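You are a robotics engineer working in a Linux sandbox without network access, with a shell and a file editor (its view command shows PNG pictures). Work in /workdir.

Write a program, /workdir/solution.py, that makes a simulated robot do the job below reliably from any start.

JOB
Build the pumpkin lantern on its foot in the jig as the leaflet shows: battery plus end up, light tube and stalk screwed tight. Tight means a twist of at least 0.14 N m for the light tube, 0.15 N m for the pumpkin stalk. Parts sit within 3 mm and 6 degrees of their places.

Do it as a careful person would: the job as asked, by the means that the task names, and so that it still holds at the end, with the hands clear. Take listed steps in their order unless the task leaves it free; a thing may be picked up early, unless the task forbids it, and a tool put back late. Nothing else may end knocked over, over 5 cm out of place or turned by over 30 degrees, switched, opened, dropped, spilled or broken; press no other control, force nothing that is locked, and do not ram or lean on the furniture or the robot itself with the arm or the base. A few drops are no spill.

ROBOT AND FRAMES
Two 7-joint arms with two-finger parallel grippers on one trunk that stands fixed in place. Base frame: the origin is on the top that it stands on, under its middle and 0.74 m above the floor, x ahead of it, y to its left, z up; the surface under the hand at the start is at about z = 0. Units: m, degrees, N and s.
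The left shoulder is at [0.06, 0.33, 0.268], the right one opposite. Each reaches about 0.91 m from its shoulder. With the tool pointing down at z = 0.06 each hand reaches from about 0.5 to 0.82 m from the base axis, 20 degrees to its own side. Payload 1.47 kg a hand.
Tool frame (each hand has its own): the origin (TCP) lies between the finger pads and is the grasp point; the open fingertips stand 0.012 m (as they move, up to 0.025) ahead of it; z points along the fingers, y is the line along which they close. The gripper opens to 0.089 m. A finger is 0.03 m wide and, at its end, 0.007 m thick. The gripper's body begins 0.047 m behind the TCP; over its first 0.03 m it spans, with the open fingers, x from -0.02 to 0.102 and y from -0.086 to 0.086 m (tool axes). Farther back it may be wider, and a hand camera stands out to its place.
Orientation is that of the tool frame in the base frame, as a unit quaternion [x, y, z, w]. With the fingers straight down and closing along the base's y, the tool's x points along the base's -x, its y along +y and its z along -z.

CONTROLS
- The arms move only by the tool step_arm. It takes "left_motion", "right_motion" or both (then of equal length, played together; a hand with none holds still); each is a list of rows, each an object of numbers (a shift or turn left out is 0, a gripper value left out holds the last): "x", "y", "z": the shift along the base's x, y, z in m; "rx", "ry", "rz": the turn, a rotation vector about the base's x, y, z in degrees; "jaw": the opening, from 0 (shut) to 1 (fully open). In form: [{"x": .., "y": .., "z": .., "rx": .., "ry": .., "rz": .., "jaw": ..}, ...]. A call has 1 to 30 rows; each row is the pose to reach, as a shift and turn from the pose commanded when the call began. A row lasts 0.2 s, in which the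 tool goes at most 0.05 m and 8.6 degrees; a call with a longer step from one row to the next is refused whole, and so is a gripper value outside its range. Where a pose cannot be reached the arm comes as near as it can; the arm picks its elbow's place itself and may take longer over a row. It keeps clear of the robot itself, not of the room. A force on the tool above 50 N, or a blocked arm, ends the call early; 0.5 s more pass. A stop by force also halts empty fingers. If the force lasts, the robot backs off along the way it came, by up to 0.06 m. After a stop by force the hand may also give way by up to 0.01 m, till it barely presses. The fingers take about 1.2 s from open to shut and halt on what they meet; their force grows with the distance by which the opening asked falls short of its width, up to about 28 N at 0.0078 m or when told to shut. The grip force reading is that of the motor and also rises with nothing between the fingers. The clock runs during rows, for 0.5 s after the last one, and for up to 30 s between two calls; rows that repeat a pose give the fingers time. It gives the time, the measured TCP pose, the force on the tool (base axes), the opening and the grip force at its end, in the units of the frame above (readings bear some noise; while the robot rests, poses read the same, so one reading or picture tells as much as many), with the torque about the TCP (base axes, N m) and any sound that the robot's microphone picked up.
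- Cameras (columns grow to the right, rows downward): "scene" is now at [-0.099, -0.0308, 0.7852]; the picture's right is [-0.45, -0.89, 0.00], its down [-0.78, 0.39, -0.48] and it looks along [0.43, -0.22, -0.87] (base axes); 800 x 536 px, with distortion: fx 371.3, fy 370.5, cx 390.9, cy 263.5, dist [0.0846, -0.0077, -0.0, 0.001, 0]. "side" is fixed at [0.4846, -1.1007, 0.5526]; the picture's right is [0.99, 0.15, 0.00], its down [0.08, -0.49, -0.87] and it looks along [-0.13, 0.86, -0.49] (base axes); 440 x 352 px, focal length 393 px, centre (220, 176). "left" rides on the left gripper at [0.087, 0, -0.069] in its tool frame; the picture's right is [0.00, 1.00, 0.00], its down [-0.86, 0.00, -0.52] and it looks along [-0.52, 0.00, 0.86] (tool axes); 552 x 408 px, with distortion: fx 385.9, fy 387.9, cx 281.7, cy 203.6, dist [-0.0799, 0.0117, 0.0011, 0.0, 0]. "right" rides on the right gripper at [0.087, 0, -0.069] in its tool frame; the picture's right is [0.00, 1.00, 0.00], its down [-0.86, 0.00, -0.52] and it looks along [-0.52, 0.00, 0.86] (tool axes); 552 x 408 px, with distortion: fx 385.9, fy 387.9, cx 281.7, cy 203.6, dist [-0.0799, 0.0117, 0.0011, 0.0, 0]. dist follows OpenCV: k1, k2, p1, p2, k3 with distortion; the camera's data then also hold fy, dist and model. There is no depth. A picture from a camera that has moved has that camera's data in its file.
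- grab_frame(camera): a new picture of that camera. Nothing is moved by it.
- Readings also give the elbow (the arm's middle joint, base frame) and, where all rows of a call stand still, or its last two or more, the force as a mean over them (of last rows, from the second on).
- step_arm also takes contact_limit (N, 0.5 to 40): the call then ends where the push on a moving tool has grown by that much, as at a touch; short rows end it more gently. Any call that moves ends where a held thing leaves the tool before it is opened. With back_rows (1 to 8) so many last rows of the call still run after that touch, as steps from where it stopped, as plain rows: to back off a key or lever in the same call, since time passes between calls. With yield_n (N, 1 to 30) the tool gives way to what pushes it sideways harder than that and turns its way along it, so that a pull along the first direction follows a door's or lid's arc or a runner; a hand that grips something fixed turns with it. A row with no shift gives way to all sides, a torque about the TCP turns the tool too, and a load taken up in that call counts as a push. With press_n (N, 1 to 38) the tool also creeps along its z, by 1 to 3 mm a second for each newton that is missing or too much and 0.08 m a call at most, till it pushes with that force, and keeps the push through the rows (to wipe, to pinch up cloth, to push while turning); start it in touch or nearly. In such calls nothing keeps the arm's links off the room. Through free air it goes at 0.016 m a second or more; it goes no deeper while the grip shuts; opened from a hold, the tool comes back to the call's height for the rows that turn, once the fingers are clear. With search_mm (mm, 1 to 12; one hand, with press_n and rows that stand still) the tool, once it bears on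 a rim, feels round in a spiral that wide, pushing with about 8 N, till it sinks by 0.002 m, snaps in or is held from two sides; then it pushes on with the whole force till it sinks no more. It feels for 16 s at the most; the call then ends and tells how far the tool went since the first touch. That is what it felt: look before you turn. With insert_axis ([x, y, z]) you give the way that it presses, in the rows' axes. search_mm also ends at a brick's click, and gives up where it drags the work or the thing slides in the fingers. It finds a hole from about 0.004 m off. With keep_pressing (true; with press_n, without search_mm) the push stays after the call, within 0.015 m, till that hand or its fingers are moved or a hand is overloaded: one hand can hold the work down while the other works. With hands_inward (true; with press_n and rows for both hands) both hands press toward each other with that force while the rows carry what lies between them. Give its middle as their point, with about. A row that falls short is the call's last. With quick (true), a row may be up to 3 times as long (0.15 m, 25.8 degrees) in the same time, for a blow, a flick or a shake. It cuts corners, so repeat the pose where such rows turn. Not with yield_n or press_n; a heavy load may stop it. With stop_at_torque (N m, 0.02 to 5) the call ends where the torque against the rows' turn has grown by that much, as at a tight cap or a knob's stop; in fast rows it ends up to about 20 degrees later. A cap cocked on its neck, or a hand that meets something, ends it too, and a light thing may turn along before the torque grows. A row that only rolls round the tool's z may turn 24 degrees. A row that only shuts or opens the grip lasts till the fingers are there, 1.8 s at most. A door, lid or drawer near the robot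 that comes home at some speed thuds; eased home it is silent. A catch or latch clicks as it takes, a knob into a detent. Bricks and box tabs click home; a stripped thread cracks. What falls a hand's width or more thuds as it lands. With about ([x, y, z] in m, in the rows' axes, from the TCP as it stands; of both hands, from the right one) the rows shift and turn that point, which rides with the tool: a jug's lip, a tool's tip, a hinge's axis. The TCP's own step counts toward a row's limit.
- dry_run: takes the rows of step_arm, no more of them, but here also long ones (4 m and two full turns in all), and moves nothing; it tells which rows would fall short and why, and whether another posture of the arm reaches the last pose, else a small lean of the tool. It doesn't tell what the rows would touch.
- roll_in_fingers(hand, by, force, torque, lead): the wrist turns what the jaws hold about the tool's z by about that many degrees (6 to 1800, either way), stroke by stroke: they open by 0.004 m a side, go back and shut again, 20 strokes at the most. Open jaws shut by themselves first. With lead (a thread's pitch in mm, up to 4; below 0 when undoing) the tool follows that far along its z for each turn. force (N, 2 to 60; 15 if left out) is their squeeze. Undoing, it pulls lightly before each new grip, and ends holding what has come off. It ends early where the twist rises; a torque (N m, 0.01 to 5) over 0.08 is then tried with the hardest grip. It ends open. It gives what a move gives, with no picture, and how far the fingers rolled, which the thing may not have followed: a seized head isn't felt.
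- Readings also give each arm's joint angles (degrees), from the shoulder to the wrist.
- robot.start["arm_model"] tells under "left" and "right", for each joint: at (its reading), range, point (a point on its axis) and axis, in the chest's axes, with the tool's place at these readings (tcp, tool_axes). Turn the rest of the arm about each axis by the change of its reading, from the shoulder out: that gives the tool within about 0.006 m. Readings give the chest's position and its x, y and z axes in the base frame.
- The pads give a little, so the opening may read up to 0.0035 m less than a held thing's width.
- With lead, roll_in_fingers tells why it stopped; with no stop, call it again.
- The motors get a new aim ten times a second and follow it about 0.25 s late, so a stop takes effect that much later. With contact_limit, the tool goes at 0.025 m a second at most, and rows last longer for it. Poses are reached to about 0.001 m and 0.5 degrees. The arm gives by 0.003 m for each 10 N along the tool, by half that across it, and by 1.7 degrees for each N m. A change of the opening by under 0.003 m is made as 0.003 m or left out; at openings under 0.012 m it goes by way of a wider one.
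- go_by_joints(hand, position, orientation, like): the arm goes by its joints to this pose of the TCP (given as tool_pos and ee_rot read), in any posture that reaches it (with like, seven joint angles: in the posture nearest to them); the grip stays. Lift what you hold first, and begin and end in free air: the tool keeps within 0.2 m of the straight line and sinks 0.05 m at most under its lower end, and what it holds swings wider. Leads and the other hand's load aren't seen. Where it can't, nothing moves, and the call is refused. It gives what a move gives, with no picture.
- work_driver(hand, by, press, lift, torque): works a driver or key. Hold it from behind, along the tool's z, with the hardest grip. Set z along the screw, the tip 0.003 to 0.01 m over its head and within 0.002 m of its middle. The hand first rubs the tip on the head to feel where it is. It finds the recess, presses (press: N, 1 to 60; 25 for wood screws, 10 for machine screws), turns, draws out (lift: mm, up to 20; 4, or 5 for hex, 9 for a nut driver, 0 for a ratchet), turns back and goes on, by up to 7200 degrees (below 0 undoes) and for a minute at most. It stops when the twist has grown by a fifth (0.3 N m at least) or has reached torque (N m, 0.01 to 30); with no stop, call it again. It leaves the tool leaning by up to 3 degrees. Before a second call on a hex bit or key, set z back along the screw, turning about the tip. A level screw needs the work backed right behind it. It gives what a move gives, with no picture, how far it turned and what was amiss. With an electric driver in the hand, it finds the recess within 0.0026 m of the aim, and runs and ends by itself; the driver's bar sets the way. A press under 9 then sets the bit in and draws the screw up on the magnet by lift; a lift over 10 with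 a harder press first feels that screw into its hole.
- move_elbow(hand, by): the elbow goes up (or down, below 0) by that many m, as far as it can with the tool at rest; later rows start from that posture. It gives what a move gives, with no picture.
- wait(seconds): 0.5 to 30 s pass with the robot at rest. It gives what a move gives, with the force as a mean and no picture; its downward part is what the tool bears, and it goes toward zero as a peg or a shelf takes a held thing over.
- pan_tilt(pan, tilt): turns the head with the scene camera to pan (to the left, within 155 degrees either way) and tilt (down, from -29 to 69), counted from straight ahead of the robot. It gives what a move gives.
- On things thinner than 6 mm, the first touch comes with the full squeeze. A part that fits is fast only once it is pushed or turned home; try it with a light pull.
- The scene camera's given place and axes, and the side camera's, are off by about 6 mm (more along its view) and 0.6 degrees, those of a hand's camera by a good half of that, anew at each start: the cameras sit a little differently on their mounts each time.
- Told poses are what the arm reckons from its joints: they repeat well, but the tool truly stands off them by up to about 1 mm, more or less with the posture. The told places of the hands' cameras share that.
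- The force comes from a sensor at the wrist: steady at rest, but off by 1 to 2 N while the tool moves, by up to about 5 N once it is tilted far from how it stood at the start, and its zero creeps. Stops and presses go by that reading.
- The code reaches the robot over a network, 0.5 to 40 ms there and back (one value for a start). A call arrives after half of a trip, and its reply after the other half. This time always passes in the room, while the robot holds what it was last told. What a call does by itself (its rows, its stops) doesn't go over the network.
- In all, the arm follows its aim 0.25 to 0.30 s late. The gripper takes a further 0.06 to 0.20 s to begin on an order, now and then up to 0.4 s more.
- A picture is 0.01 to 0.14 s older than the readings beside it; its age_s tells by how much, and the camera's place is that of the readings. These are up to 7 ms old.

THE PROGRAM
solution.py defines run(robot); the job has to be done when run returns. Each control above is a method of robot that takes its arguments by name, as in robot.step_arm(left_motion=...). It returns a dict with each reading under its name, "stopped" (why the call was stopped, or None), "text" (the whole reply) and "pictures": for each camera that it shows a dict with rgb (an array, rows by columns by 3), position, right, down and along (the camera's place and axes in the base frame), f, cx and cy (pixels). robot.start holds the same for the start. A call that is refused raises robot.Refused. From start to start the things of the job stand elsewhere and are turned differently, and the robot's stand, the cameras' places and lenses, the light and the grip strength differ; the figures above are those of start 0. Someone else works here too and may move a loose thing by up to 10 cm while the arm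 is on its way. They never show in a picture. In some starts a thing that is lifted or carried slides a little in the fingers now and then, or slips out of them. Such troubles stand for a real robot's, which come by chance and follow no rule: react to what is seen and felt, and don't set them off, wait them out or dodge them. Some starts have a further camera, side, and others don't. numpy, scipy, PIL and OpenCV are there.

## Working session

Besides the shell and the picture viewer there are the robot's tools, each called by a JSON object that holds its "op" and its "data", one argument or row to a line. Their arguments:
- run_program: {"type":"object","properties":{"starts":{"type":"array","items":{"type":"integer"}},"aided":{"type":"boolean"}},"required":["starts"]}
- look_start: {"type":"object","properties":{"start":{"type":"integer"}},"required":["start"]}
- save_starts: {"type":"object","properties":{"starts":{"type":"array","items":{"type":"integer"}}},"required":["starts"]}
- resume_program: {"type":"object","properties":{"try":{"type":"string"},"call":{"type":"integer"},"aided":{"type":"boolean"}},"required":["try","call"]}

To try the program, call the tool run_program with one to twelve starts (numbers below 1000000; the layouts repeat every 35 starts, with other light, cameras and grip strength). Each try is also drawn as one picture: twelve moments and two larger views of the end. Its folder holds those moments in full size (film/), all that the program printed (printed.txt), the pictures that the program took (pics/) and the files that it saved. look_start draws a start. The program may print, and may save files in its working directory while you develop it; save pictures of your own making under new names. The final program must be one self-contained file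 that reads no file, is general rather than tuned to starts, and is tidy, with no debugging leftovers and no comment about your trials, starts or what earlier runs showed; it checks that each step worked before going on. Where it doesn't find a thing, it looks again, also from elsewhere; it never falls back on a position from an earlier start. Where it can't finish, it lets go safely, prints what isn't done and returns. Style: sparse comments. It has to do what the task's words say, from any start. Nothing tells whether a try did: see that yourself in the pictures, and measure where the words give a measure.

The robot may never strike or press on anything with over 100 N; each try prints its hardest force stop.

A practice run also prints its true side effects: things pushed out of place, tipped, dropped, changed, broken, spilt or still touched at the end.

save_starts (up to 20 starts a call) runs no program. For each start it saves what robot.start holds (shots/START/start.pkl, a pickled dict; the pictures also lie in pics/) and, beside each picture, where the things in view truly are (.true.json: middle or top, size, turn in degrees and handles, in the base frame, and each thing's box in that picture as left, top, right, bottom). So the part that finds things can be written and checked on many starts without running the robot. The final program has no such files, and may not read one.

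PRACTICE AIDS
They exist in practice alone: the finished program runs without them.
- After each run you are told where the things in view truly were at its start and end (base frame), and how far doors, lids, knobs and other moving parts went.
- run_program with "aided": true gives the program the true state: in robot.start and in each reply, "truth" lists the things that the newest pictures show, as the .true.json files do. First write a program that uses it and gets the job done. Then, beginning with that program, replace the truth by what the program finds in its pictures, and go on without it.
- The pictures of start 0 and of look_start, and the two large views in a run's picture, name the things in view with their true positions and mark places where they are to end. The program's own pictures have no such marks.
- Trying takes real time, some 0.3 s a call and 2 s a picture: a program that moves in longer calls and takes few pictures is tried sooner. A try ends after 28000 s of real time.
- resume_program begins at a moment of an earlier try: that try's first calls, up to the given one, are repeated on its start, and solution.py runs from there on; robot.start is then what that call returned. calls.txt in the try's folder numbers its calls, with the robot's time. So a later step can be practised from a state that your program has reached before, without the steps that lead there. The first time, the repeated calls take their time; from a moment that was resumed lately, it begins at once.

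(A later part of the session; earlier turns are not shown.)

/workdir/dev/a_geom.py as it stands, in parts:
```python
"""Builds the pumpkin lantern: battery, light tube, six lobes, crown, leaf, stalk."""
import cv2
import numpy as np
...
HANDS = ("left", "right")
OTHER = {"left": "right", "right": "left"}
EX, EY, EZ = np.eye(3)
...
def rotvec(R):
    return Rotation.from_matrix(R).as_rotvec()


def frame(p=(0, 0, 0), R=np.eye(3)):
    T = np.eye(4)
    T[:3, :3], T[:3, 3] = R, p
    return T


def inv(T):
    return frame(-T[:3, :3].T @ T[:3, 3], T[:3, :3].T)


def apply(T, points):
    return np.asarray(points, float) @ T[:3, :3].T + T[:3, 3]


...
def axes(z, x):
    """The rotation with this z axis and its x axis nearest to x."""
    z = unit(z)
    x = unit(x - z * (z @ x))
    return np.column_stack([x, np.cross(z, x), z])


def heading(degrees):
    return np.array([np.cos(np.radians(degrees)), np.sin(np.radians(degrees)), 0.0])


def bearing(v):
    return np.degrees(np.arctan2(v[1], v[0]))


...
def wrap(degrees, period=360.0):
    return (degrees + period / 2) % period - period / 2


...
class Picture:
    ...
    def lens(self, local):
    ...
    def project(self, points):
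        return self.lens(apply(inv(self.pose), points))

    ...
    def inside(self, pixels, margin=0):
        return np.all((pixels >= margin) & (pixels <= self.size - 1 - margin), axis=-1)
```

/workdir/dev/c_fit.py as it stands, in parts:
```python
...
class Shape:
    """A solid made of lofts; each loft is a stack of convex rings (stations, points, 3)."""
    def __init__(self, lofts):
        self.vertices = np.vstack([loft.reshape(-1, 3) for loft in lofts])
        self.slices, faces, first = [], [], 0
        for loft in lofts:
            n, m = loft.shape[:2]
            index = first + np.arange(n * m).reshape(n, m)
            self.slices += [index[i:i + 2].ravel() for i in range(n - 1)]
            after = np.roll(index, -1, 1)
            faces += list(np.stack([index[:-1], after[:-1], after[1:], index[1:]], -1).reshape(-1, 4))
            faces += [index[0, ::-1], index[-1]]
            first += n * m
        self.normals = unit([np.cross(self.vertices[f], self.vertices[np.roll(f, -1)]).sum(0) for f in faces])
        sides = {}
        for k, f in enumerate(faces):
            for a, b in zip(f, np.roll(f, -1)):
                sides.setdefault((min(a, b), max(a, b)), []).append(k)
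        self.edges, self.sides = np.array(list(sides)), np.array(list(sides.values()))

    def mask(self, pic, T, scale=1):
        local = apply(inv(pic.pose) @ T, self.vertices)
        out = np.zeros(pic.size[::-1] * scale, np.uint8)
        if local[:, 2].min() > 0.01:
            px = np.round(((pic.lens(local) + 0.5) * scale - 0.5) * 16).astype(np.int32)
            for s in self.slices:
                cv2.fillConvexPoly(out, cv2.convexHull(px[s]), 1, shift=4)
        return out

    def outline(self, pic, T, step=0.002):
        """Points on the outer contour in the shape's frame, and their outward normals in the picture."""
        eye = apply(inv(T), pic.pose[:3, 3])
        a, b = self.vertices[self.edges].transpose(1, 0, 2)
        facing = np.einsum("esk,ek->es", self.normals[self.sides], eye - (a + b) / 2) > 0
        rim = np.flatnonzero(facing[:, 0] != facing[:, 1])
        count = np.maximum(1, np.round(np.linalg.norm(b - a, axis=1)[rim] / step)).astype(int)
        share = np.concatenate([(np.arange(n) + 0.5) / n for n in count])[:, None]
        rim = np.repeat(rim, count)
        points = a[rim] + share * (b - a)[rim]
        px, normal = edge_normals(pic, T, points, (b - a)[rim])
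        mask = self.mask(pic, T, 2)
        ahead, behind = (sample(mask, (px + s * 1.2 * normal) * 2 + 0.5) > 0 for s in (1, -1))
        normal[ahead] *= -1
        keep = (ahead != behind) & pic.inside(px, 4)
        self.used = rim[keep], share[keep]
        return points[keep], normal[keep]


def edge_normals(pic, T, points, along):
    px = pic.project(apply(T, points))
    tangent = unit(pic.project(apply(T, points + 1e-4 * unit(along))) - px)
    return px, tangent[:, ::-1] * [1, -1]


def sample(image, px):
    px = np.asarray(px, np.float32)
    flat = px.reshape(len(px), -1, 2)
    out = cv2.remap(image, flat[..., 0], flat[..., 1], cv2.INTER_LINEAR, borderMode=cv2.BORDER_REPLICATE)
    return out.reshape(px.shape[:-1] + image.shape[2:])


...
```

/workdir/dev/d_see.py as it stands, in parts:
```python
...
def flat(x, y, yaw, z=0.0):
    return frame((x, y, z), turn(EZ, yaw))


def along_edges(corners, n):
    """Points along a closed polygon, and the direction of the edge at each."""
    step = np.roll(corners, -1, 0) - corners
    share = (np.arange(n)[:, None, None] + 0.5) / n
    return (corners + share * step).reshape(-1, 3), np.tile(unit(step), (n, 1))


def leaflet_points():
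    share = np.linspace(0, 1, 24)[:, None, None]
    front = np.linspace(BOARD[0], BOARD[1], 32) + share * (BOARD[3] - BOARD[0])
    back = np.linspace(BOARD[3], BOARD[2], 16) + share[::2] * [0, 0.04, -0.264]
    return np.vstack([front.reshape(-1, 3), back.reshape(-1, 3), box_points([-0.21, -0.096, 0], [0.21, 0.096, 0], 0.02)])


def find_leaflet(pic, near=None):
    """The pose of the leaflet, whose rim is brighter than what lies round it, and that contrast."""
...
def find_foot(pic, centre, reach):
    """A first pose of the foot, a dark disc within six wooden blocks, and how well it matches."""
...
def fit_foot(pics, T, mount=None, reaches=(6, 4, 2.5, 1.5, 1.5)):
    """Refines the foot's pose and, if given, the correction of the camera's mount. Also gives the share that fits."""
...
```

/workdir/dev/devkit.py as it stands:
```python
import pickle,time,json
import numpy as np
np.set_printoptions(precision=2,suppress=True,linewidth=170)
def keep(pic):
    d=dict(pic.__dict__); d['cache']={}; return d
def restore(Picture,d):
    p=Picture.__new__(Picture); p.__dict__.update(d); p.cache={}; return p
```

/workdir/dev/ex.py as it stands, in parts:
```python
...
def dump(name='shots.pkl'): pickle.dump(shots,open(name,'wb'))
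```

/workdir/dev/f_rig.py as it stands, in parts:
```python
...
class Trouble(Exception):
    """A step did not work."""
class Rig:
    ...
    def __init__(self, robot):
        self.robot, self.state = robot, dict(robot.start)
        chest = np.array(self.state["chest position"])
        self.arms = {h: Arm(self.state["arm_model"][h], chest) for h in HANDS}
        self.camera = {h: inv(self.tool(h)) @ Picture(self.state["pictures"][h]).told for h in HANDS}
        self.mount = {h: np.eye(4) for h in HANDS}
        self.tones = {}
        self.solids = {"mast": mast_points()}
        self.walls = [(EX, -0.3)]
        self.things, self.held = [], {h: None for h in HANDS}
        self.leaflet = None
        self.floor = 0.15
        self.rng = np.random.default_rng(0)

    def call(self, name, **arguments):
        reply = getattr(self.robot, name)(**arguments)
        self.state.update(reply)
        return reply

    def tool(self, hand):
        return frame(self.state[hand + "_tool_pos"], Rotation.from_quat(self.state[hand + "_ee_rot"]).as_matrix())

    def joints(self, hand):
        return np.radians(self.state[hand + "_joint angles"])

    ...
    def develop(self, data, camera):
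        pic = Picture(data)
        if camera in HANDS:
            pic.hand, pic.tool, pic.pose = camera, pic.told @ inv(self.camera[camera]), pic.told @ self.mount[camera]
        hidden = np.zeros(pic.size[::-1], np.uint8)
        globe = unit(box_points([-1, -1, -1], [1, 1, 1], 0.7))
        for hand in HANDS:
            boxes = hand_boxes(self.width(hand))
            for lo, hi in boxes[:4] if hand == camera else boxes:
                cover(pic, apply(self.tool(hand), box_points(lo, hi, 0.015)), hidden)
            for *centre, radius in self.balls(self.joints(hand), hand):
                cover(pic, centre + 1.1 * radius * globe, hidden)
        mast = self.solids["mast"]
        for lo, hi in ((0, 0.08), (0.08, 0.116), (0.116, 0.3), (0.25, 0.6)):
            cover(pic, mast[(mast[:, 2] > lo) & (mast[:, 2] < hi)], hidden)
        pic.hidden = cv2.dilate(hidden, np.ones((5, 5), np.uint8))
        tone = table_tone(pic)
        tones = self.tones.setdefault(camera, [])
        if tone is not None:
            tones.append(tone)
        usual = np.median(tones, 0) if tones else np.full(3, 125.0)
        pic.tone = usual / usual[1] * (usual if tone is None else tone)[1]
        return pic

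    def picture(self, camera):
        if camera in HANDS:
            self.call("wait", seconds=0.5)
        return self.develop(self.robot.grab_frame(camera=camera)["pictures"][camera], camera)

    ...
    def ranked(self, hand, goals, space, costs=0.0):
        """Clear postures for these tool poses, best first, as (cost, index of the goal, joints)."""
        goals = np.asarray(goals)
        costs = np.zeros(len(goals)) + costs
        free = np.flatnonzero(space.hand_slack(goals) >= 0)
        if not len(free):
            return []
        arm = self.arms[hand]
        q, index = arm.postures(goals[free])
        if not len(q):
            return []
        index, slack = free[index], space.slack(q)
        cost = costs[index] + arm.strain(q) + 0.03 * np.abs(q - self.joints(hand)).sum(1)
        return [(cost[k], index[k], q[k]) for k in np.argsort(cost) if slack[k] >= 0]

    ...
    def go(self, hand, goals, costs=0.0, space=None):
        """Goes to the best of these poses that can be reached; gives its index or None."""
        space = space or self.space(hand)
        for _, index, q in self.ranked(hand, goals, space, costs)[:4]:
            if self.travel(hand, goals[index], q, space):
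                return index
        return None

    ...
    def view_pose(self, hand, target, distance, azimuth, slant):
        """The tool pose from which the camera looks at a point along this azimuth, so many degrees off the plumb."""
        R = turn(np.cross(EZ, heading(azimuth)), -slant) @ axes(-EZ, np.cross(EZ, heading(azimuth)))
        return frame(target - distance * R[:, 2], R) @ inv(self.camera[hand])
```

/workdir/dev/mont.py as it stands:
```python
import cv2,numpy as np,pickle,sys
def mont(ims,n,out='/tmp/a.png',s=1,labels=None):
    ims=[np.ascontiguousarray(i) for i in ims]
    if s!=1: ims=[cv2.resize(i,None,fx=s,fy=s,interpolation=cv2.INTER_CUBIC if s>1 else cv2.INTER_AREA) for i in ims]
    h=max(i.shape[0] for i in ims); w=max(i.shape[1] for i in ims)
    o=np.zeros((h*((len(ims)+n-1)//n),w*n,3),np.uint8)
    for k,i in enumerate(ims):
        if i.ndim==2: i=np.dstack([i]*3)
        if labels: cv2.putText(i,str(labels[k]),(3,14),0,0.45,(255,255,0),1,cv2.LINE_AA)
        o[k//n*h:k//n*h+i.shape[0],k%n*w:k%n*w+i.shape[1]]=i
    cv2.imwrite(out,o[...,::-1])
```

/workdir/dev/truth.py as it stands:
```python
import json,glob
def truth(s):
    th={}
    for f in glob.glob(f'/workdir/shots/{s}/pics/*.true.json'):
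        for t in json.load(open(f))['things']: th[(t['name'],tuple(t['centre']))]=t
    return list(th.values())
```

View /tmp/a.png

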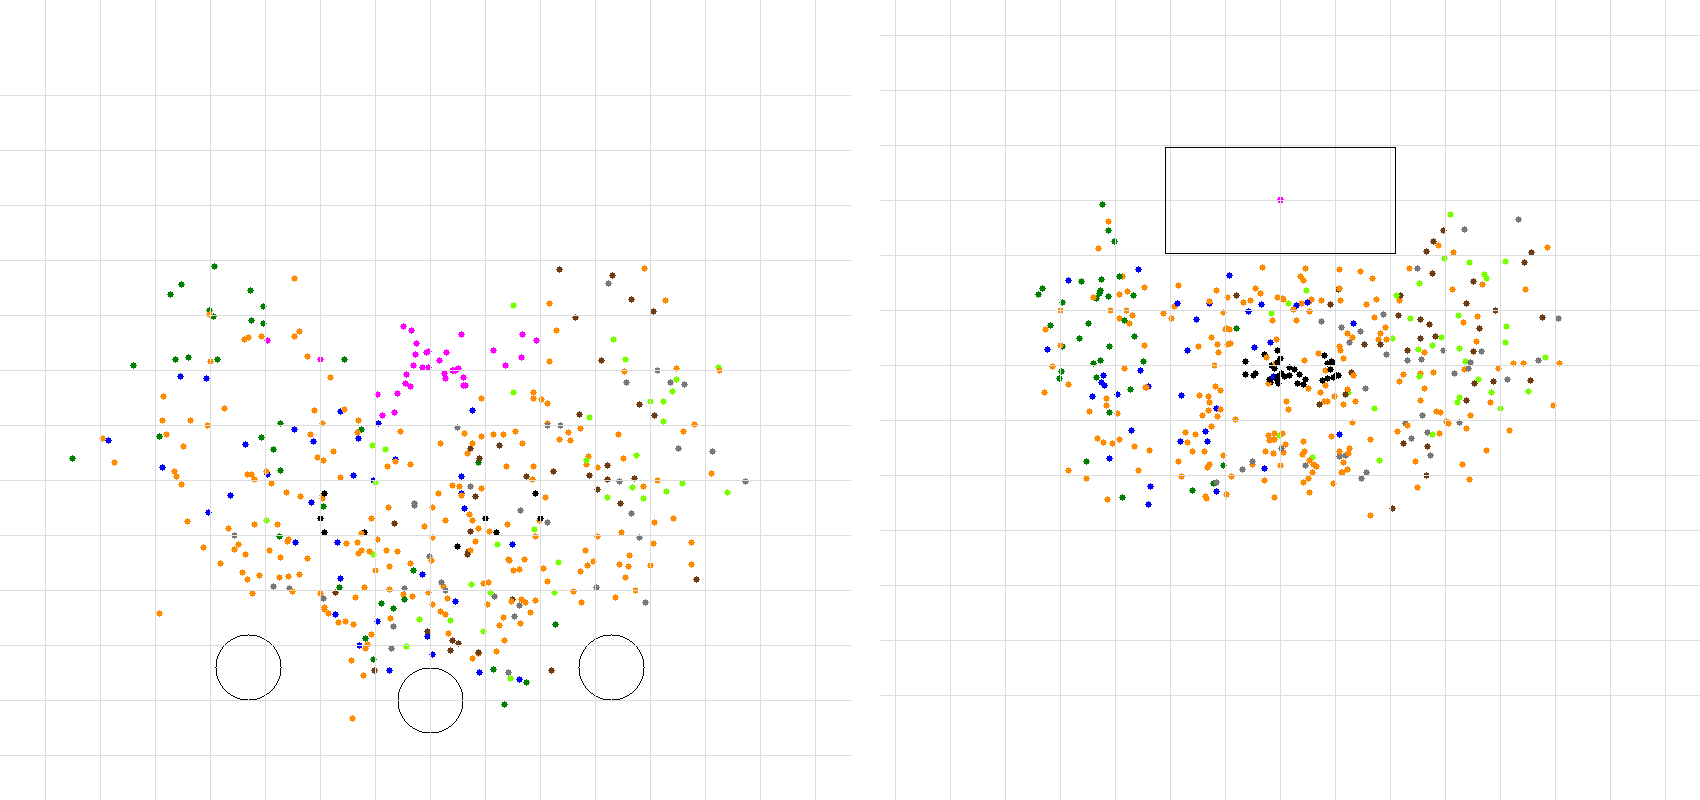

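```bash
cd /workdir/dev; python - <<'E'
s=open('c_fit.py').read()
s=s.replace("""        self.used = rim[keep], share[keep]\n""","")
s=s.replace("""        self.edges, self.sides = np.array(list(sides)), np.array(list(sides.values()))
""","""        self.edges, self.sides = np.array(list(sides)), np.array(list(sides.values()))
        self.faces = faces

    def surface(self, step):
        \"\"\"Points about a step apart on the surface, with their normals.\"\"\"
        points, normals = [], []
        for face, normal in zip(self.faces, self.normals):
            corners = self.vertices[face]
            n = int(np.ptp(corners, axis=0).max() / step) + 1
            u, v = (g.reshape(-1, 1, 1) for g in np.meshgrid(*[(np.arange(n) + 0.5) / n] * 2))
            rim = corners + u * (np.roll(corners, -1, 0) - corners)
            points.append((rim + v ** 2 * (corners.mean(0) - rim)).reshape(-1, 3))
            normals.append(np.tile(normal, (len(points[-1]), 1)))
        points, normals = np.vstack(points), np.vstack(normals)
        keep = spread(points, step)
        return points[keep], normals[keep]
""")
s=s.replace("""def edge_normals(""","""def spread(points, step):
    \"\"\"Indices of points that lie at least a step apart, the outermost first.\"\"\"
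    tree, free, keep = cKDTree(points), np.ones(len(points), bool), []
    for i in np.argsort(-np.linalg.norm(points - points.mean(0), axis=1)):
        if free[i]:
            keep.append(i)
            free[tree.query_ball_point(points[i], step)] = False
    return keep


def edge_normals(""")
open('c_fit.py','w').write(s)
E
cat > e_parts.py <<'E'
from d_see import *
#<<<


# ---------------------------------------------------------------- the parts

def lathe(profile, n=24, flutes=0.0):
    a = np.linspace(0, 2 * np.pi, n, endpoint=False)
    ring = np.column_stack([np.cos(a), np.sin(a), 0 * a]) * (1 + flutes * np.cos(7 * a))[:, None]
    return np.array([r * ring + z * EZ for z, r in profile]) / 1000


def lobe_lofts():
    """The origin lies midway between the tabs, z runs along them and x points to the belly."""
    table = np.array([[0, 25.6, 8.2, 9.4, 30.0], [0.35, 23.2, 8.5, 8.8, 28.0], [0.62, 18.5, 7.6, 8.7, 23.9],
                      [0.84, 11.6, 7.6, 6.5, 18.8], [1, 1.1, 4.7, 6.4, 11.6]])
    table = np.vstack([table[:0:-1] * [-1, 1, 1, 1, 1], table])
    u = np.linspace(-1, 1, 19)
    u = (u + np.sin(u * np.pi / 2)) / 2
    middle, outer, inner, half = CubicSpline(table[:, 0], table[:, 1:])(u).T[..., None]
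    a = np.linspace(0, 2 * np.pi, 20, endpoint=False)
    x = middle + np.where(np.cos(a) > 0, outer, inner) * np.cos(a)
    body = np.stack([x, half * np.sin(a), 42.6 * u[:, None] + 0 * x], -1)
    tab = np.array([[[i * (4.0 - cut), j * (6.0 - cut), z] for i, j in ((1, -1), (1, 1), (-1, 1), (-1, -1))]
                    for z, cut in ((42.6, 0), (53.8, 0), (56, 1.5))])
    return [body / 1000, tab / 1000, tab[::-1] * [1, 1, -1] / 1000]


def leaf_lofts():
    side = np.array([[10, 3.1], [12.5, 8], [16.2, 12.3], [22.5, 15.8], [28.7, 16.2], [35, 13.8], [43.3, 8.1], [51.7, 0.2]])
    rim = np.vstack([side * [1, -1], side[::-1]])
    return [lathe([(0, 11), (8, 11)]), np.array([np.column_stack([rim, np.full(len(rim), z)]) for z in (0, 2)]) / 1000]


class Kind:
    """Shape and colours of a part. Paint lists (up to this z, colour); downs are its ways of resting."""

    def __init__(self, name, lofts, paint, tint, downs, symmetry, count=1):
        self.name, self.shape, self.paint, self.symmetry, self.count = name, Shape(lofts), paint, symmetry, count
        self.tint = np.array(tint, np.float32)
        self.points, self.normals = self.shape.surface(0.004)
        self.hull = self.points[spread(self.points, 0.013)]
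        self.centre = self.points.mean(0)
        self.radius = np.linalg.norm(self.points - self.centre, axis=1).max()
        self.probes = spread(self.points, self.radius / 7)
        self.rests = []
        for down in downs:
            R = axes(-np.array(down, float), EY).T
            self.rests.append(frame(-(R @ self.centre) * [1, 1, 0] - (self.shape.vertices @ R[2]).min() * EZ, R))

    def colours(self, points):
        """For each colour, which of these points have it."""
        band = np.searchsorted([top for top, _ in self.paint], points[:, 2])
        return [(name, band == k) for k, (_, name) in enumerate(self.paint) if name]


BATTERY = Kind("battery", [lathe([(0, 7), (33.5, 7), (48.8, 7), (48.9, 2.7), (50.5, 2.7)])],
               [(0.0005, None), (0.0335, "blue"), (0.0475, "gold"), (1, None)], (0.7, 0, -0.7), [-EZ, EX, EZ], 0)
TUBE = Kind("light tube", [lathe([(0, 16.5), (16, 16.5), (16.1, 16), (97.5, 16), (99.5, 14), (99.6, 3.9), (133, 3.9)])],
            [(0.016, "black"), (0.1, "cream"), (1, None)], (0, 0, 0), [EX, -EZ], 0)
LOBE = Kind("lobe", lobe_lofts(), [(1, "orange")], (1, -1.3, 0), [(1, 0, 0.19), -EX, (0.4, 1, 0)], 360, 6)
CROWN = Kind("crown", [lathe([(0, 43.6), (8, 43.6), (14.4, 38.6), (14.5, 13), (24.4, 13)], 40)],
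             [(1, "green")], (-0.6, 1.2, -0.6), [-EZ, (0.36, 0, 1)], 0)
LEAF = Kind("leaf", leaf_lofts(), [(1, "lime")], (0, 1, -1.3), [-EZ, EZ], 360)
STALK = Kind("stalk", [lathe([(0, 13.5), (3, 13.5), (8, 12.2), (16, 11.25), (24, 11), (32, 11.4)], 28, 0.065)],
             [(1, "brown")], (1, 0, -1), [-EZ, (1, 0, 0.07), EZ], 360 / 7)
KINDS = (LOBE, CROWN, LEAF, TUBE, STALK, BATTERY)


class Thing:
    """A part at a pose, which is in the tool frame while a hand holds it."""

    def __init__(self, kind, pose, quality=0.0):
        self.kind, self.pose, self.quality = kind, pose, quality
        self.placed = False

    def centre(self):
        return apply(self.pose, self.kind.centre)
E
python - <<'E'
import time;t=time.time()
import sys; sys.path.insert(0,'/workdir/dev')
from e_parts import *
print(time.time()-t)
for k in KINDS: print(k.name,len(k.points),len(k.hull),len(k.probes),k.centre.round(4),round(k.radius,3),[apply(T,k.centre).round(4) for T in k.rests])
E
cat > /workdir/solution.py <<'E'
import sys; sys.path.insert(0,'/workdir/dev')
from g_scene import *
from devkit import *
def run(robot):
    out=[]
    class S(Scene):
        def observe(self,pics,*a,**k): out.extend(('survey',keep(p)) for p in pics)
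    rig=S(robot); rig.settle()
    print('t',rig.state['t'],rig.leaflet[:3,3],bearing(rig.leaflet[:3,0]),[rig.foot[h][:3,3] for h in HANDS])
    rig.survey(lambda:False,1)
    print('t',rig.state['t'],len(out))
    pickle.dump((out,rig.leaflet,rig.foot),open('shots.pkl','wb'))
E
```

```text
1.0310614109039307
lobe 555 47 103 [ 0.0169  0.     -0.    ] 0.059 [array([0.    , 0.    , 0.0176]), array([0.    , 0.    , 0.0222]), array([0.    , 0.    , 0.0311])]
crown 722 66 230 [-0.0001  0.0001  0.0078] 0.044 [array([0.    , 0.    , 0.0078]), array([0.  , 0.  , 0.02])]
leaf 134 11 44 [0.0151 0.0001 0.0024] 0.037 [array([0.    , 0.    , 0.0024]), array([0.    , 0.    , 0.0056])]
light tube 661 52 68 [0.     0.     0.0535] 0.08 [array([0.    , 0.    , 0.0165]), array([0.    , 0.    , 0.0535])]
stalk 168 14 168 [-0.0001 -0.      0.0147] 0.021 [array([0.    , 0.    , 0.0147]), array([0.    , 0.    , 0.0136]), array([0.    , 0.    , 0.0173])]
battery 120 8 120 [-0.      0.      0.0246] 0.026 [array([0.    , 0.    , 0.0246]), array([0.   , 0.   , 0.007]), array([0.    , 0.    , 0.0259])]
```

```bash
cd /workdir/dev; sed -i 's/^from d_see import \*/from e_parts import */' f_rig.py; sed -i 's/^import cv2/import time\n\nimport cv2/' a_geom.py
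python - <<'E'
s=open('f_rig.py').read()
s=s.replace("""        if camera in HANDS:
            self.call("wait", seconds=0.5)
""","""        time.sleep(0.2)
""")
s=s.replace("0.03 * np.abs(q - self.joints(hand)).sum(1)","0.25 * np.abs(q - self.joints(hand)).max(1)")
s=s.replace("        self.leaflet = None\n","")
open('f_rig.py','w').write(s)
E
cat > g_scene.py <<'E'
from f_rig import *
#<<<


# ---------------------------------------------------------------- knowing the table

class Scene(Rig):
    """Finds the leaflet, the foot and the parts, and keeps track of them."""

    def __init__(self, robot):
        super().__init__(robot)
        self.leaflet, self.foot = None, {}

    def set_leaflet(self, pose):
        self.leaflet = flat(*pose)
        self.solids["leaflet"] = apply(self.leaflet, leaflet_points())
        front = -self.leaflet[:3, 1]
        self.walls = [(EX, -0.3), (front, front @ self.leaflet[:3, 3] - 0.1)]

    def park(self, hand):
        side = np.sign(self.arms[hand].shoulder[1])
        spots = [(0.27, 0.42, 0.0), (0.2, 0.55, 0.4), (0.33, 0.3, 0.8), (0.1, 0.62, 1.2), (0.25, 0.2, 2.0)]
        goals = [frame((x, side * y, 0.3), axes(-EZ, heading(a))) for x, y, _ in spots for a in range(0, 360, 45)]
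        here = self.tool(hand)
        if here[2, 3] > 0.28 and side * here[1, 3] > 0.4 and here[0, 3] < 0.3:
            return True
        return self.go(hand, goals, np.repeat([cost for *_, cost in spots], 8)) is not None

    def view(self, hand, target, choices):
        """A picture from the best (distance, azimuth, slant, cost) that can be reached, or None."""
        goals = [self.view_pose(hand, target, *c[:3]) for c in choices]
        if self.go(hand, goals, [c[3] for c in choices]) is None:
            return None
        return self.picture(hand)

    def settle(self):
        """Finds the leaflet and the foot, and sets each hand's camera right on the foot."""
        pic = self.develop(self.state["pictures"]["scene"], "scene")
        pose, contrast = find_leaflet(pic)
        for pan, tilt in ((0, 45), (35, 50), (-35, 50)):
            if contrast < 0.05:
                self.call("pan_tilt", pan=pan, tilt=tilt)
                pic = self.picture("scene")
                pose, contrast = find_leaflet(pic)
        if contrast < 0.04:
            raise Trouble("the leaflet was not found")
        self.set_leaflet(pose)
        spot = apply(self.leaflet, (0, -0.3, 0))
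        foot, score = find_foot(pic, spot, 0.16)
        spot = foot[:3, 3] if score > 0.15 else spot
        order = sorted(HANDS, key=lambda h: np.linalg.norm(self.tool(h)[:2, 3] - spot[:2]))
        for hand in order:
            self.park(OTHER[hand])
            spot = self.calibrate(hand, spot)
        ahead = bearing(self.leaflet[:3, 1])
        pic = self.view(order[1], apply(self.leaflet, (0, -0.03, 0.11)),
                        [(d, ahead + a, s, abs(a) / 30 + abs(s - 50) / 20) for d in (0.42, 0.48)
                         for a in (-30, -15, 0, 15, 30) for s in (35, 50, 60)])
        if pic:
            better, contrast = find_leaflet(pic, pose)
            self.set_leaflet(better if contrast > 0.04 else pose)
        for hand, foot in self.foot.items():
            self.foot[hand] = foot @ flat(0, 0, 60 * np.round(wrap(bearing(self.leaflet[:3, 0]) - bearing(foot[:3, 0])) / 60))

    def calibrate(self, hand, spot):
        out = bearing(spot - self.arms[hand].shoulder)
        for distance in (0.24, 0.32, 0.42):
            pic = self.view(hand, spot, [(distance, out + a, s, abs(a) / 90) for a in range(-90, 91, 30) for s in (10, 25)])
            foot, score = find_foot(pic, spot, distance / 2) if pic else (None, 0)
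            if score > 0.15:
                break
        else:
            raise Trouble("the foot was not found")
        pics = [pic]
        for azimuth, slant in ((0, 45), (80, 30), (-80, 30)):
            pic = self.view(hand, foot[:3, 3], [(d, out + azimuth + a, slant + s, abs(a) / 20 - s / 10 + 10 * d)
                                                for d in (0.23, 0.27, 0.31) for a in (-40, -20, 0, 20, 40) for s in (0, -12)])
            pics += [pic] if pic else []
        foot, mount, share = fit_foot(pics, foot, np.eye(4), (12, 10, 8, 6, 4, 2.5, 1.5, 1.5))
        print("DBG cal", hand, len(pics), share, mount[:3, 3] * 1000, np.degrees(rotvec(mount[:3, :3])))
        if share < 0.4:
            raise Trouble("the foot could not be measured")
        self.foot[hand], self.mount[hand] = foot, mount
        self.solids["foot"] = apply(foot, np.vstack([
            lathe([(20, r) for r in range(5, 66, 6)], 60).reshape(-1, 3), lathe([(10, 63), (32, 11)], 60).reshape(-1, 3)]))
        self.lens = pic or pics[0]
        self.observe(pics[:1])
        return foot[:3, 3]

    def survey(self, found, rounds=2):
        """Looks over the table, each time where least was seen, until found() is true."""
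        cells = apply(self.leaflet, [(x, y, 0.01) for x in np.arange(-0.6, 0.61, 0.04) for y in np.arange(-0.66, 0.05, 0.04)
                                     if abs(x) > 0.22 or y < -0.1])
        cells = cells[(cells[:, 0] > -0.1) & (np.linalg.norm(cells, axis=1) > 0.06)]
        targets = cells[spread(cells, 0.11)]
        for k in range(rounds):
            need = np.exp(-(np.linalg.norm(cells - self.foot["left"][:3, 3], axis=1) / 0.6) ** 4)
            for hand in sorted(HANDS, key=lambda h: abs(self.tool(h)[1, 3])):
                if found():
                    return True
                self.park(OTHER[hand])
                shoulder = self.arms[hand].shoulder
                goals = np.array([self.view_pose(hand, t, 0.42 - 0.04 * k, bearing(t - shoulder) + a, s)
                                  for t in targets if t[1] * shoulder[1] > -0.04 for a in range(0, 360, 60)
                                  for s in ((5, 22), (25, 40))[k % 2]])
                local = [apply(inv(T @ self.camera[hand]), cells) for T in goals]
                shown = np.array([self.lens.inside(self.lens.lens(p) + [0, 25], 55) * np.minimum(1, 0.5 / abs(p[:, 2])) ** 2
                                  for p in local]) * np.where(cells[:, 1] * shoulder[1] > -0.02, 1, 0.25)
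                for _ in range(6):
                    gain = shown @ need
                    best = [i for i in np.argsort(-gain)[:90] if gain[i] > 14]
                    chosen = self.go(hand, goals[best], -6 * np.log(gain[best])) if best and not found() else None
                    if chosen is None:
                        break
                    pic = self.picture(hand)
                    self.observe([pic])
                    px = pic.project(cells)
                    need *= 1 - pic.inside(px, 30) * np.where(sample(pic.hidden, px) > 0, 0.3, 0.95)
        return found()
E
cd /workdir; python -c "import solution"
```

```text
(no output)
```

{"op": "run_program", "data": {
  "starts": [1,10]
}}

```text
start 1: the program ran to its end; ended at 57 s after 35 calls; force stops 0; side effects: none; picture: runs/010_start1/film.png
truly, at the start (base frame, m): battery middle [0.41, 0.295, 0.025], turned 83.0 degrees; pumpkin lobe middle [0.22, 0.332, 0.019], turned 64.0 degrees; pumpkin lobe middle [0.508, 0.486, 0.019], turned 125.0 degrees; pumpkin lobe middle [0.767, 0.247, 0.019], turned -150.0 degrees; pumpkin lobe middle [0.257, 0.223, 0.019], turned 59.0 degrees; pumpkin lobe middle [0.295, -0.004, 0.037], turned 22.0 degrees; pumpkin lobe middle [0.424, 0.078, 0.019], turned -101.0 degrees; pumpkin crown middle [0.619, 0.386, 0.012], turned -176.0 degrees; pumpkin leaf middle [0.264, 0.102, 0.004], turned 137.0 degrees; light tube middle [0.358, 0.029, 0.016], turned -142.0 degrees; pumpkin stalk middle [0.182, -0.15, 0.016], turned -5.0 degrees; lantern leaflet middle [0.602, -0.052, 0.133], turned -134.0 degrees; lantern foot middle [0.375, 0.191, 0.016], turned -135.0 degrees
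truly, at the end (base frame, m): battery middle [0.41, 0.295, 0.025], turned 83.0 degrees; pumpkin lobe middle [0.22, 0.332, 0.019], turned 64.0 degrees; pumpkin lobe middle [0.508, 0.486, 0.019], turned 125.0 degrees; pumpkin lobe middle [0.767, 0.247, 0.019], turned -150.0 degrees; pumpkin lobe middle [0.257, 0.223, 0.019], turned 59.0 degrees; pumpkin lobe middle [0.295, -0.004, 0.037], turned 22.0 degrees; pumpkin lobe middle [0.424, 0.078, 0.019], turned -101.0 degrees; pumpkin crown middle [0.619, 0.386, 0.012], turned -176.0 degrees; pumpkin leaf middle [0.264, 0.102, 0.004], turned 137.0 degrees; light tube middle [0.358, 0.029, 0.016], turned -142.0 degrees; pumpkin stalk middle [0.182, -0.15, 0.016], turned -5.0 degrees; lantern foot middle [0.375, 0.191, 0.016], turned -135.0 degrees
DBG posture [  58.   22.    3.   90.    2.   74. -149.] [  60.   22.    0.   90.    3.   73. -149.]
DBG posture [  62.    1.    4.  129.  -10.   38. -145.] [  66.    1.   -0.  129.  -10.   38. -145.]
DBG posture [ 60.  28.   4.  90.  -1.  63. -94.] [ 63.  28.   0.  90.   1.  62. -96.]
DBG cal right 4 0.9685534591194969 [-1.04  2.59  0.49] [-0.25 -0.18  0.1 ]
DBG cal left 4 0.9808917197452229 [-1.38  3.26  2.27] [ 0.47 -0.26 -0.08]
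t 35.8 [ 0.6  -0.05  0.  ] -134.5 [array([ 0.38,  0.19, -0.  ]), array([ 0.38,  0.19, -0.  ])]
DBG posture [-27.   6. -10.  97.  -7.  72.  57.] [-37.   6.   0.  97.  -8.  72.  57.]
t 56.6 8

start 10: the program ran to its end; ended at 56 s after 37 calls; force stops 0; side effects: none; picture: runs/010_start10/film.png
truly, at the start (base frame, m): battery middle [0.525, 0.162, 0.025], turned 149.0 degrees; pumpkin lobe middle [0.277, 0.412, 0.019], turned 8.0 degrees; pumpkin lobe middle [0.394, 0.288, 0.019], turned 91.0 degrees; pumpkin lobe middle [0.587, 0.181, 0.019], turned -19.0 degrees; pumpkin lobe middle [0.291, 0.096, 0.019], turned 179.0 degrees; pumpkin lobe middle [0.223, 0.274, 0.019], turned -76.0 degrees; pumpkin lobe middle [0.267, 0.13, 0.025], turned 104.0 degrees; pumpkin crown middle [0.715, 0.303, 0.012], turned -1.0 degrees; pumpkin leaf middle [0.125, -0.098, 0.004], turned 98.0 degrees; light tube middle [0.093, 0.07, 0.016], turned 54.0 degrees; pumpkin stalk middle [0.27, -0.07, 0.016], turned -129.0 degrees; lantern leaflet middle [0.571, -0.06, 0.133], turned -134.0 degrees; lantern foot middle [0.375, 0.191, 0.016], turned -135.0 degrees
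truly, at the end (base frame, m): battery middle [0.525, 0.162, 0.025], turned 149.0 degrees; pumpkin lobe middle [0.277, 0.412, 0.019], turned 8.0 degrees; pumpkin lobe middle [0.394, 0.288, 0.019], turned 91.0 degrees; pumpkin lobe middle [0.587, 0.181, 0.019], turned -19.0 degrees; pumpkin lobe middle [0.291, 0.096, 0.019], turned 179.0 degrees; pumpkin lobe middle [0.223, 0.274, 0.019], turned -76.0 degrees; pumpkin lobe middle [0.267, 0.13, 0.025], turned 104.0 degrees; pumpkin crown middle [0.715, 0.303, 0.012], turned -1.0 degrees; pumpkin leaf middle [0.125, -0.098, 0.004], turned 98.0 degrees; light tube middle [0.093, 0.07, 0.016], turned 54.0 degrees; pumpkin stalk middle [0.27, -0.07, 0.016], turned -129.0 degrees
DBG cal left 4 0.9828326180257511 [ 5.24 -0.07  3.75] [0.03 0.11 0.11]
DBG posture [  58.   23.    3.   89.    2.   74. -148.] [  61.   23.    0.   89.    3.   74. -149.]
DBG posture [  61.    2.    4.  129.  -10.   38. -147.] [  65.    2.   -0.  129.  -10.   38. -147.]
DBG cal right 4 0.948051948051948 [ 3.14 -4.34 -7.91] [-0.08  0.18 -0.06]
t 35.2 [ 0.57 -0.06  0.  ] -134.5 [array([ 0.37,  0.19, -0.  ]), array([ 0.37,  0.19, -0.  ])]
DBG posture [ -16.  -51.   -5.  145.   -4.   86. -154.] [ -19.  -51.   -3.  145.   -2.   86. -156.]
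DBG posture [ 68. -68.   1. 150.  -5.  91.  43.] [ 70. -67.   0. 150.  -6.  91.  46.]
DBG posture [-24.  -2.  -4. 106.   8.  71. -57.] [-28.  -2.  -0. 106.   8.  71. -57.]
t 56.2 8
```

```bash
cd /workdir; sed -i '/DBG posture/s/> 0.05/> 0.3/' dev/f_rig.py
```

```text
(no output)
```

{"op": "run_program", "data": {
  "starts": [2,12,14,20,25,8]
}}

```text
start 2: the program ran to its end; ended at 56 s after 39 calls; force stops 0; side effects: none; picture: runs/011_start2/film.png
truly, at the start (base frame, m): battery middle [0.083, -0.005, 0.025], turned -147.0 degrees; pumpkin lobe middle [0.189, 0.031, 0.019], turned 28.0 degrees; pumpkin lobe middle [0.404, 0.162, 0.019], turned 20.0 degrees; pumpkin lobe middle [0.173, -0.104, 0.019], turned 30.0 degrees; pumpkin lobe middle [0.285, -0.406, 0.019], turned -105.0 degrees; pumpkin lobe middle [0.327, -0.199, 0.019], turned -63.0 degrees; pumpkin lobe middle [0.24, -0.206, 0.019], turned -175.0 degrees; pumpkin crown middle [0.298, 0.274, 0.012], turned -93.0 degrees; pumpkin leaf middle [0.386, -0.368, 0.004], turned -136.0 degrees; light tube middle [0.178, -0.391, 0.016], turned 0.0 degrees; pumpkin stalk middle [0.416, -0.224, 0.016], turned 43.0 degrees; lantern foot middle [0.33, -0.1, 0.016], turned -90.0 degrees; lantern leaflet middle [0.609, -0.138, 0.133], turned -92.0 degrees
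truly, at the end (base frame, m): battery middle [0.083, -0.005, 0.025], turned -147.0 degrees; pumpkin lobe middle [0.189, 0.031, 0.019], turned 28.0 degrees; pumpkin lobe middle [0.404, 0.162, 0.019], turned 20.0 degrees; pumpkin lobe middle [0.173, -0.104, 0.019], turned 30.0 degrees; pumpkin lobe middle [0.285, -0.406, 0.019], turned -105.0 degrees; pumpkin lobe middle [0.327, -0.199, 0.019], turned -63.0 degrees; pumpkin lobe middle [0.24, -0.206, 0.019], turned -175.0 degrees; pumpkin crown middle [0.298, 0.274, 0.012], turned -93.0 degrees; pumpkin leaf middle [0.386, -0.368, 0.004], turned -136.0 degrees; light tube middle [0.178, -0.391, 0.016], turned 0.0 degrees; pumpkin stalk middle [0.416, -0.224, 0.016], turned 43.0 degrees
DBG cal left 4 0.9590163934426229 [1.51 1.42 5.5 ] [-0.45 -0.27  0.06]
DBG cal right 4 0.9705263157894737 [-3.95 -1.06 -2.2 ] [ 0.05 -0.45 -0.14]
t 29.4 [ 0.61 -0.14  0.  ] -91.5 [array([ 0.33, -0.1 ,  0.  ]), array([ 0.33, -0.1 , -0.  ])]
t 56.0 9

start 12: the program ran to its end; ended at 49 s after 31 calls; force stops 0; side effects: none; picture: runs/011_start12/film.png
truly, at the start (base frame, m): battery middle [0.4, 0.102, 0.025], turned -170.0 degrees; pumpkin lobe middle [0.232, 0.341, 0.019], turned -72.0 degrees; pumpkin lobe middle [0.483, 0.217, 0.019], turned 134.0 degrees; pumpkin lobe middle [0.625, 0.223, 0.019], turned 179.0 degrees; pumpkin lobe middle [0.27, 0.11, 0.019], turned 141.0 degrees; pumpkin lobe middle [0.119, 0.106, 0.019], turned 161.0 degrees; pumpkin lobe middle [0.39, -0.041, 0.019], turned 123.0 degrees; pumpkin crown middle [0.62, 0.462, 0.012], turned 138.0 degrees; pumpkin leaf middle [0.282, -0.123, 0.004], turned 92.0 degrees; light tube middle [0.202, 0.047, 0.067], turned -56.0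 degrees; pumpkin stalk middle [0.09, -0.037, 0.016], turned -116.0 degrees; lantern leaflet middle [0.649, 0.024, 0.133], turned -138.0 degrees; lantern foot middle [0.375, 0.191, 0.016], turned -135.0 degrees
truly, at the end (base frame, m): battery middle [0.4, 0.102, 0.025], turned -170.0 degrees; pumpkin lobe middle [0.232, 0.341, 0.019], turned -72.0 degrees; pumpkin lobe middle [0.483, 0.217, 0.019], turned 134.0 degrees; pumpkin lobe middle [0.625, 0.223, 0.019], turned 179.0 degrees; pumpkin lobe middle [0.27, 0.11, 0.019], turned 141.0 degrees; pumpkin lobe middle [0.119, 0.106, 0.019], turned 161.0 degrees; pumpkin lobe middle [0.39, -0.041, 0.019], turned 123.0 degrees; pumpkin crown middle [0.62, 0.462, 0.012], turned 138.0 degrees; pumpkin leaf middle [0.282, -0.123, 0.004], turned 92.0 degrees; light tube middle [0.202, 0.047, 0.067], turned -56.0 degrees; pumpkin stalk middle [0.09, -0.037, 0.016], turned -116.0 degrees
DBG cal left 4 0.9893390191897654 [-0.17  2.69  2.09] [-0.04 -0.05  0.17]
DBG cal right 4 0.9789029535864979 [-1.77 -0.87 -0.76] [0.41 0.32 0.04]
t 34.6 [0.65 0.02 0.  ] -138.0 [array([ 0.37,  0.19, -0.  ]), array([ 0.37,  0.19, -0.  ])]
t 48.5 7

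start 14: the program ran to its end; ended at 56 s after 39 calls; force stops 0; side effects: none; picture: runs/011_start14/film.png
truly, at the start (base frame, m): battery middle [0.038, -0.162, 0.025], turned -162.0 degrees; pumpkin lobe middle [0.287, 0.132, 0.019], turned -21.0 degrees; pumpkin lobe middle [0.248, 0.036, 0.019], turned 175.0 degrees; pumpkin lobe middle [0.178, -0.174, 0.019], turned 167.0 degrees; pumpkin lobe middle [0.272, -0.283, 0.019], turned -60.0 degrees; pumpkin lobe middle [0.253, -0.145, 0.019], turned -27.0 degrees; pumpkin lobe middle [0.479, -0.093, 0.019], turned -86.0 degrees; pumpkin crown middle [0.112, 0.117, 0.012], turned 167.0 degrees; pumpkin leaf middle [0.62, -0.356, 0.004], turned 47.0 degrees; light tube middle [0.5, -0.237, 0.016], turned -20.0 degrees; pumpkin stalk middle [0.695, -0.265, 0.016], turned 1.0 degrees; lantern leaflet middle [0.609, 0.03, 0.133], turned -48.0 degrees; lantern foot middle [0.375, -0.191, 0.016], turned -45.0 degrees
truly, at the end (base frame, m): battery middle [0.038, -0.162, 0.025], turned -162.0 degrees; pumpkin lobe middle [0.287, 0.132, 0.019], turned -21.0 degrees; pumpkin lobe middle [0.248, 0.036, 0.019], turned 175.0 degrees; pumpkin lobe middle [0.178, -0.174, 0.019], turned 167.0 degrees; pumpkin lobe middle [0.272, -0.283, 0.019], turned -60.0 degrees; pumpkin lobe middle [0.253, -0.145, 0.019], turned -27.0 degrees; pumpkin lobe middle [0.479, -0.093, 0.019], turned -86.0 degrees; pumpkin crown middle [0.112, 0.117, 0.012], turned 167.0 degrees; pumpkin leaf middle [0.62, -0.356, 0.004], turned 47.0 degrees; light tube middle [0.5, -0.237, 0.016], turned -20.0 degrees; pumpkin stalk middle [0.695, -0.265, 0.016], turned 1.0 degrees; lantern foot middle [0.375, -0.191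, 0.016], turned -45.0 degrees; lantern leaflet middle [0.609, 0.03, 0.133], turned -48.0 degrees
DBG cal left 4 0.959915611814346 [ 3.53 -0.54  8.01] [ 0.35  0.12 -0.11]
DBG cal right 4 0.968944099378882 [-0.29  0.51  4.2 ] [ 0.51 -0.04  0.06]
t 29.3 [0.61 0.03 0.  ] -48.00000000000001 [array([ 0.38, -0.19,  0.  ]), array([ 0.38, -0.19, -0.  ])]
t 55.8 9

start 20: the program ran to its end; ended at 55 s after 35 calls; force stops 0; side effects: none; picture: runs/011_start20/film.png
truly, at the start (base frame, m): battery middle [0.422, 0.487, 0.025], turned -4.0 degrees; pumpkin lobe middle [0.32, 0.277, 0.019], turned 171.0 degrees; pumpkin lobe middle [0.41, 0.332, 0.018], turned 15.0 degrees; pumpkin lobe middle [0.552, 0.484, 0.019], turned -115.0 degrees; pumpkin lobe middle [0.085, -0.089, 0.019], turned -46.0 degrees; pumpkin lobe middle [0.194, 0.199, 0.019], turned -68.0 degrees; pumpkin lobe middle [0.206, -0.024, 0.019], turned -180.0 degrees; pumpkin crown middle [0.709, 0.401, 0.012], turned -123.0 degrees; pumpkin leaf middle [0.462, 0.105, 0.004], turned -78.0 degrees; light tube middle [0.134, 0.066, 0.016], turned -161.0 degrees; pumpkin stalk middle [0.306, -0.073, 0.016], turned 75.0 degrees; lantern leaflet middle [0.586, -0.06, 0.133], turned -139.0 degrees; lantern foot middle [0.375, 0.191, 0.016], turned -135.0 degrees
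truly, at the end (base frame, m): battery middle [0.422, 0.487, 0.025], turned -4.0 degrees; pumpkin lobe middle [0.32, 0.277, 0.019], turned 171.0 degrees; pumpkin lobe middle [0.41, 0.332, 0.018], turned 15.0 degrees; pumpkin lobe middle [0.552, 0.484, 0.019], turned -115.0 degrees; pumpkin lobe middle [0.085, -0.089, 0.019], turned -46.0 degrees; pumpkin lobe middle [0.194, 0.199, 0.019], turned -68.0 degrees; pumpkin lobe middle [0.206, -0.024, 0.019], turned -180.0 degrees; pumpkin crown middle [0.709, 0.401, 0.012], turned -123.0 degrees; pumpkin leaf middle [0.462, 0.105, 0.004], turned -78.0 degrees; light tube middle [0.134, 0.066, 0.016], turned -161.0 degrees; pumpkin stalk middle [0.306, -0.073, 0.016], turned 75.0 degrees; lantern leaflet middle [0.586, -0.06, 0.133], turned -139.0 degrees
DBG cal left 4 0.9892703862660944 [ 0.13 -2.28 -2.65] [-0.09  0.02 -0.06]
DBG cal right 4 0.9767932489451476 [-2.26  1.05 -0.47] [ 0.03 -0.12 -0.07]
t 34.5 [ 0.59 -0.06  0.  ] -139.0 [array([0.38, 0.19, 0.  ]), array([ 0.38,  0.19, -0.  ])]
t 55.1 8

start 25: the program ran to its end; ended at 56 s after 37 calls; force stops 0; side effects: none; picture: runs/011_start25/film.png
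truly, at the start (base frame, m): battery middle [0.491, 0.247, 0.025], turned -113.0 degrees; pumpkin lobe middle [0.26, 0.271, 0.019], turned 21.0 degrees; pumpkin lobe middle [0.461, 0.448, 0.019], turned 116.0 degrees; pumpkin lobe middle [0.67, 0.237, 0.019], turned 47.0 degrees; pumpkin lobe middle [0.528, 0.155, 0.019], turned 80.0 degrees; pumpkin lobe middle [0.179, -0.149, 0.018], turned 60.0 degrees; pumpkin lobe middle [0.33, 0.106, 0.019], turned 63.0 degrees; pumpkin crown middle [0.697, 0.394, 0.012], turned 58.0 degrees; pumpkin leaf middle [0.25, -0.234, 0.004], turned -74.0 degrees; light tube middle [0.2, -0.028, 0.016], turned -127.0 degrees; pumpkin stalk middle [0.086, -0.088, 0.016], turned -48.0 degrees; lantern leaflet middle [0.571, -0.065, 0.133], turned -134.0 degrees; lantern foot middle [0.375, 0.191, 0.016], turned -135.0 degrees
truly, at the end (base frame, m): battery middle [0.491, 0.247, 0.025], turned -113.0 degrees; pumpkin lobe middle [0.26, 0.271, 0.019], turned 21.0 degrees; pumpkin lobe middle [0.461, 0.448, 0.019], turned 116.0 degrees; pumpkin lobe middle [0.67, 0.237, 0.019], turned 47.0 degrees; pumpkin lobe middle [0.528, 0.155, 0.019], turned 80.0 degrees; pumpkin lobe middle [0.179, -0.149, 0.018], turned 60.0 degrees; pumpkin lobe middle [0.33, 0.106, 0.019], turned 63.0 degrees; pumpkin crown middle [0.697, 0.394, 0.012], turned 58.0 degrees; pumpkin leaf middle [0.25, -0.234, 0.004], turned -74.0 degrees; light tube middle [0.2, -0.028, 0.016], turned -127.0 degrees; pumpkin stalk middle [0.086, -0.088, 0.016], turned -48.0 degrees
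DBG cal left 4 0.9845814977973568 [-0.63  1.09 -3.65] [-0.31  0.18  0.02]
DBG cal right 4 0.9722222222222222 [ 1.89 -0.09  3.7 ] [0.12 0.27 0.1 ]
t 33.4 [ 0.57 -0.07  0.  ] -133.5 [array([ 0.37,  0.19, -0.  ]), array([ 0.37,  0.19, -0.  ])]
t 55.7 8

start 8: the program ran to its end; ended at 51 s after 33 calls; force stops 0; side effects: none; picture: runs/011_start8/film.png
truly, at the start (base frame, m): battery middle [0.286, 0.245, 0.025], turned -129.0 degrees; pumpkin lobe middle [0.487, 0.132, 0.019], turned -127.0 degrees; pumpkin lobe middle [0.661, 0.306, 0.019], turned 63.0 degrees; pumpkin lobe middle [0.407, 0.461, 0.019], turned 78.0 degrees; pumpkin lobe middle [0.094, 0.118, 0.019], turned 20.0 degrees; pumpkin lobe middle [0.242, 0.074, 0.037], turned 23.0 degrees; pumpkin lobe middle [0.109, -0.136, 0.019], turned 45.0 degrees; pumpkin crown middle [0.737, 0.472, 0.012], turned 80.0 degrees; pumpkin leaf middle [0.31, -0.19, 0.004], turned 157.0 degrees; light tube middle [0.202, 0.256, 0.016], turned 52.0 degrees; pumpkin stalk middle [0.196, 0.171, 0.016], turned -69.0 degrees; lantern foot middle [0.375, 0.191, 0.016], turned -135.0 degrees; lantern leaflet middle [0.672, 0.033, 0.133], turned -133.0 degrees
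truly, at the end (base frame, m): battery middle [0.286, 0.245, 0.025], turned -129.0 degrees; pumpkin lobe middle [0.487, 0.132, 0.019], turned -127.0 degrees; pumpkin lobe middle [0.661, 0.306, 0.019], turned 63.0 degrees; pumpkin lobe middle [0.407, 0.461, 0.019], turned 78.0 degrees; pumpkin lobe middle [0.094, 0.118, 0.019], turned 20.0 degrees; pumpkin lobe middle [0.242, 0.074, 0.037], turned 23.0 degrees; pumpkin lobe middle [0.109, -0.136, 0.019], turned 45.0 degrees; pumpkin crown middle [0.737, 0.472, 0.012], turned 80.0 degrees; pumpkin leaf middle [0.31, -0.19, 0.004], turned 157.0 degrees; light tube middle [0.202, 0.256, 0.016], turned 52.0 degrees; pumpkin stalk middle [0.196, 0.171, 0.016], turned -69.0 degrees; lantern foot middle [0.375, 0.191, 0.016], turned -135.0 degrees
DBG cal left 4 0.807909604519774 [-1.39 -0.91 -7.88] [-0.03 -0.07 -0.23]
DBG cal right 4 0.836864406779661 [-0.24  2.22 -5.24] [ 0.18 -0.03  0.03]
t 33.9 [0.67 0.03 0.  ] -133.0 [array([ 0.37,  0.2 , -0.  ]), array([ 0.37,  0.19, -0.  ])]
t 50.3 7
```

```bash
ls /workdir/runs
```

```text
002_start1
004_start2
005_start2
006_start13
007_start13
009_start13
010_start1
010_start10
011_start12
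011_start14
011_start2
011_start20
011_start25
011_start8
```

```bash
cd /workdir/dev; cat > data.py <<'E'
import sys; sys.path.insert(0,'/workdir/dev')
from g_scene import *
from devkit import *
from mont import *
from truth import truth
import glob
def load(s):
    out,L,F=pickle.load(open(sorted(glob.glob(f'/workdir/runs/01[01]_start{s}/shots.pkl'))[-1],'rb'))
    return [restore(Picture,d) for t,d in out],L,F
E
python - <<'E'
from data import *
ims=[]
for s in (8,2):
    P,L,F=load(s); print([ (F[h][:3,3]*1000).round(1) for h in HANDS])
    for p in P[:9]:
        im=p.rgb.copy(); cv2.drawContours(im,cv2.findContours(p.hidden,cv2.RETR_LIST,cv2.CHAIN_APPROX_NONE)[0],-1,(255,0,255))
        cv2.polylines(im,[p.project(apply(L,along_edges(BOARD,1)[0]*0+BOARD)).astype(np.int32)],True,(0,255,255)) if (apply(inv(p.pose)@L,BOARD)[:,2]>0.05).all() else None
        ims.append(im)
mont(ims,4,s=0.85)
E
```

```text
[array([371.5, 197.6,  -0.1]), array([374.5, 191.9,  -0. ])]
[array([329.6, -99.2,   0. ]), array([328.7, -99.3,  -0. ])]
```

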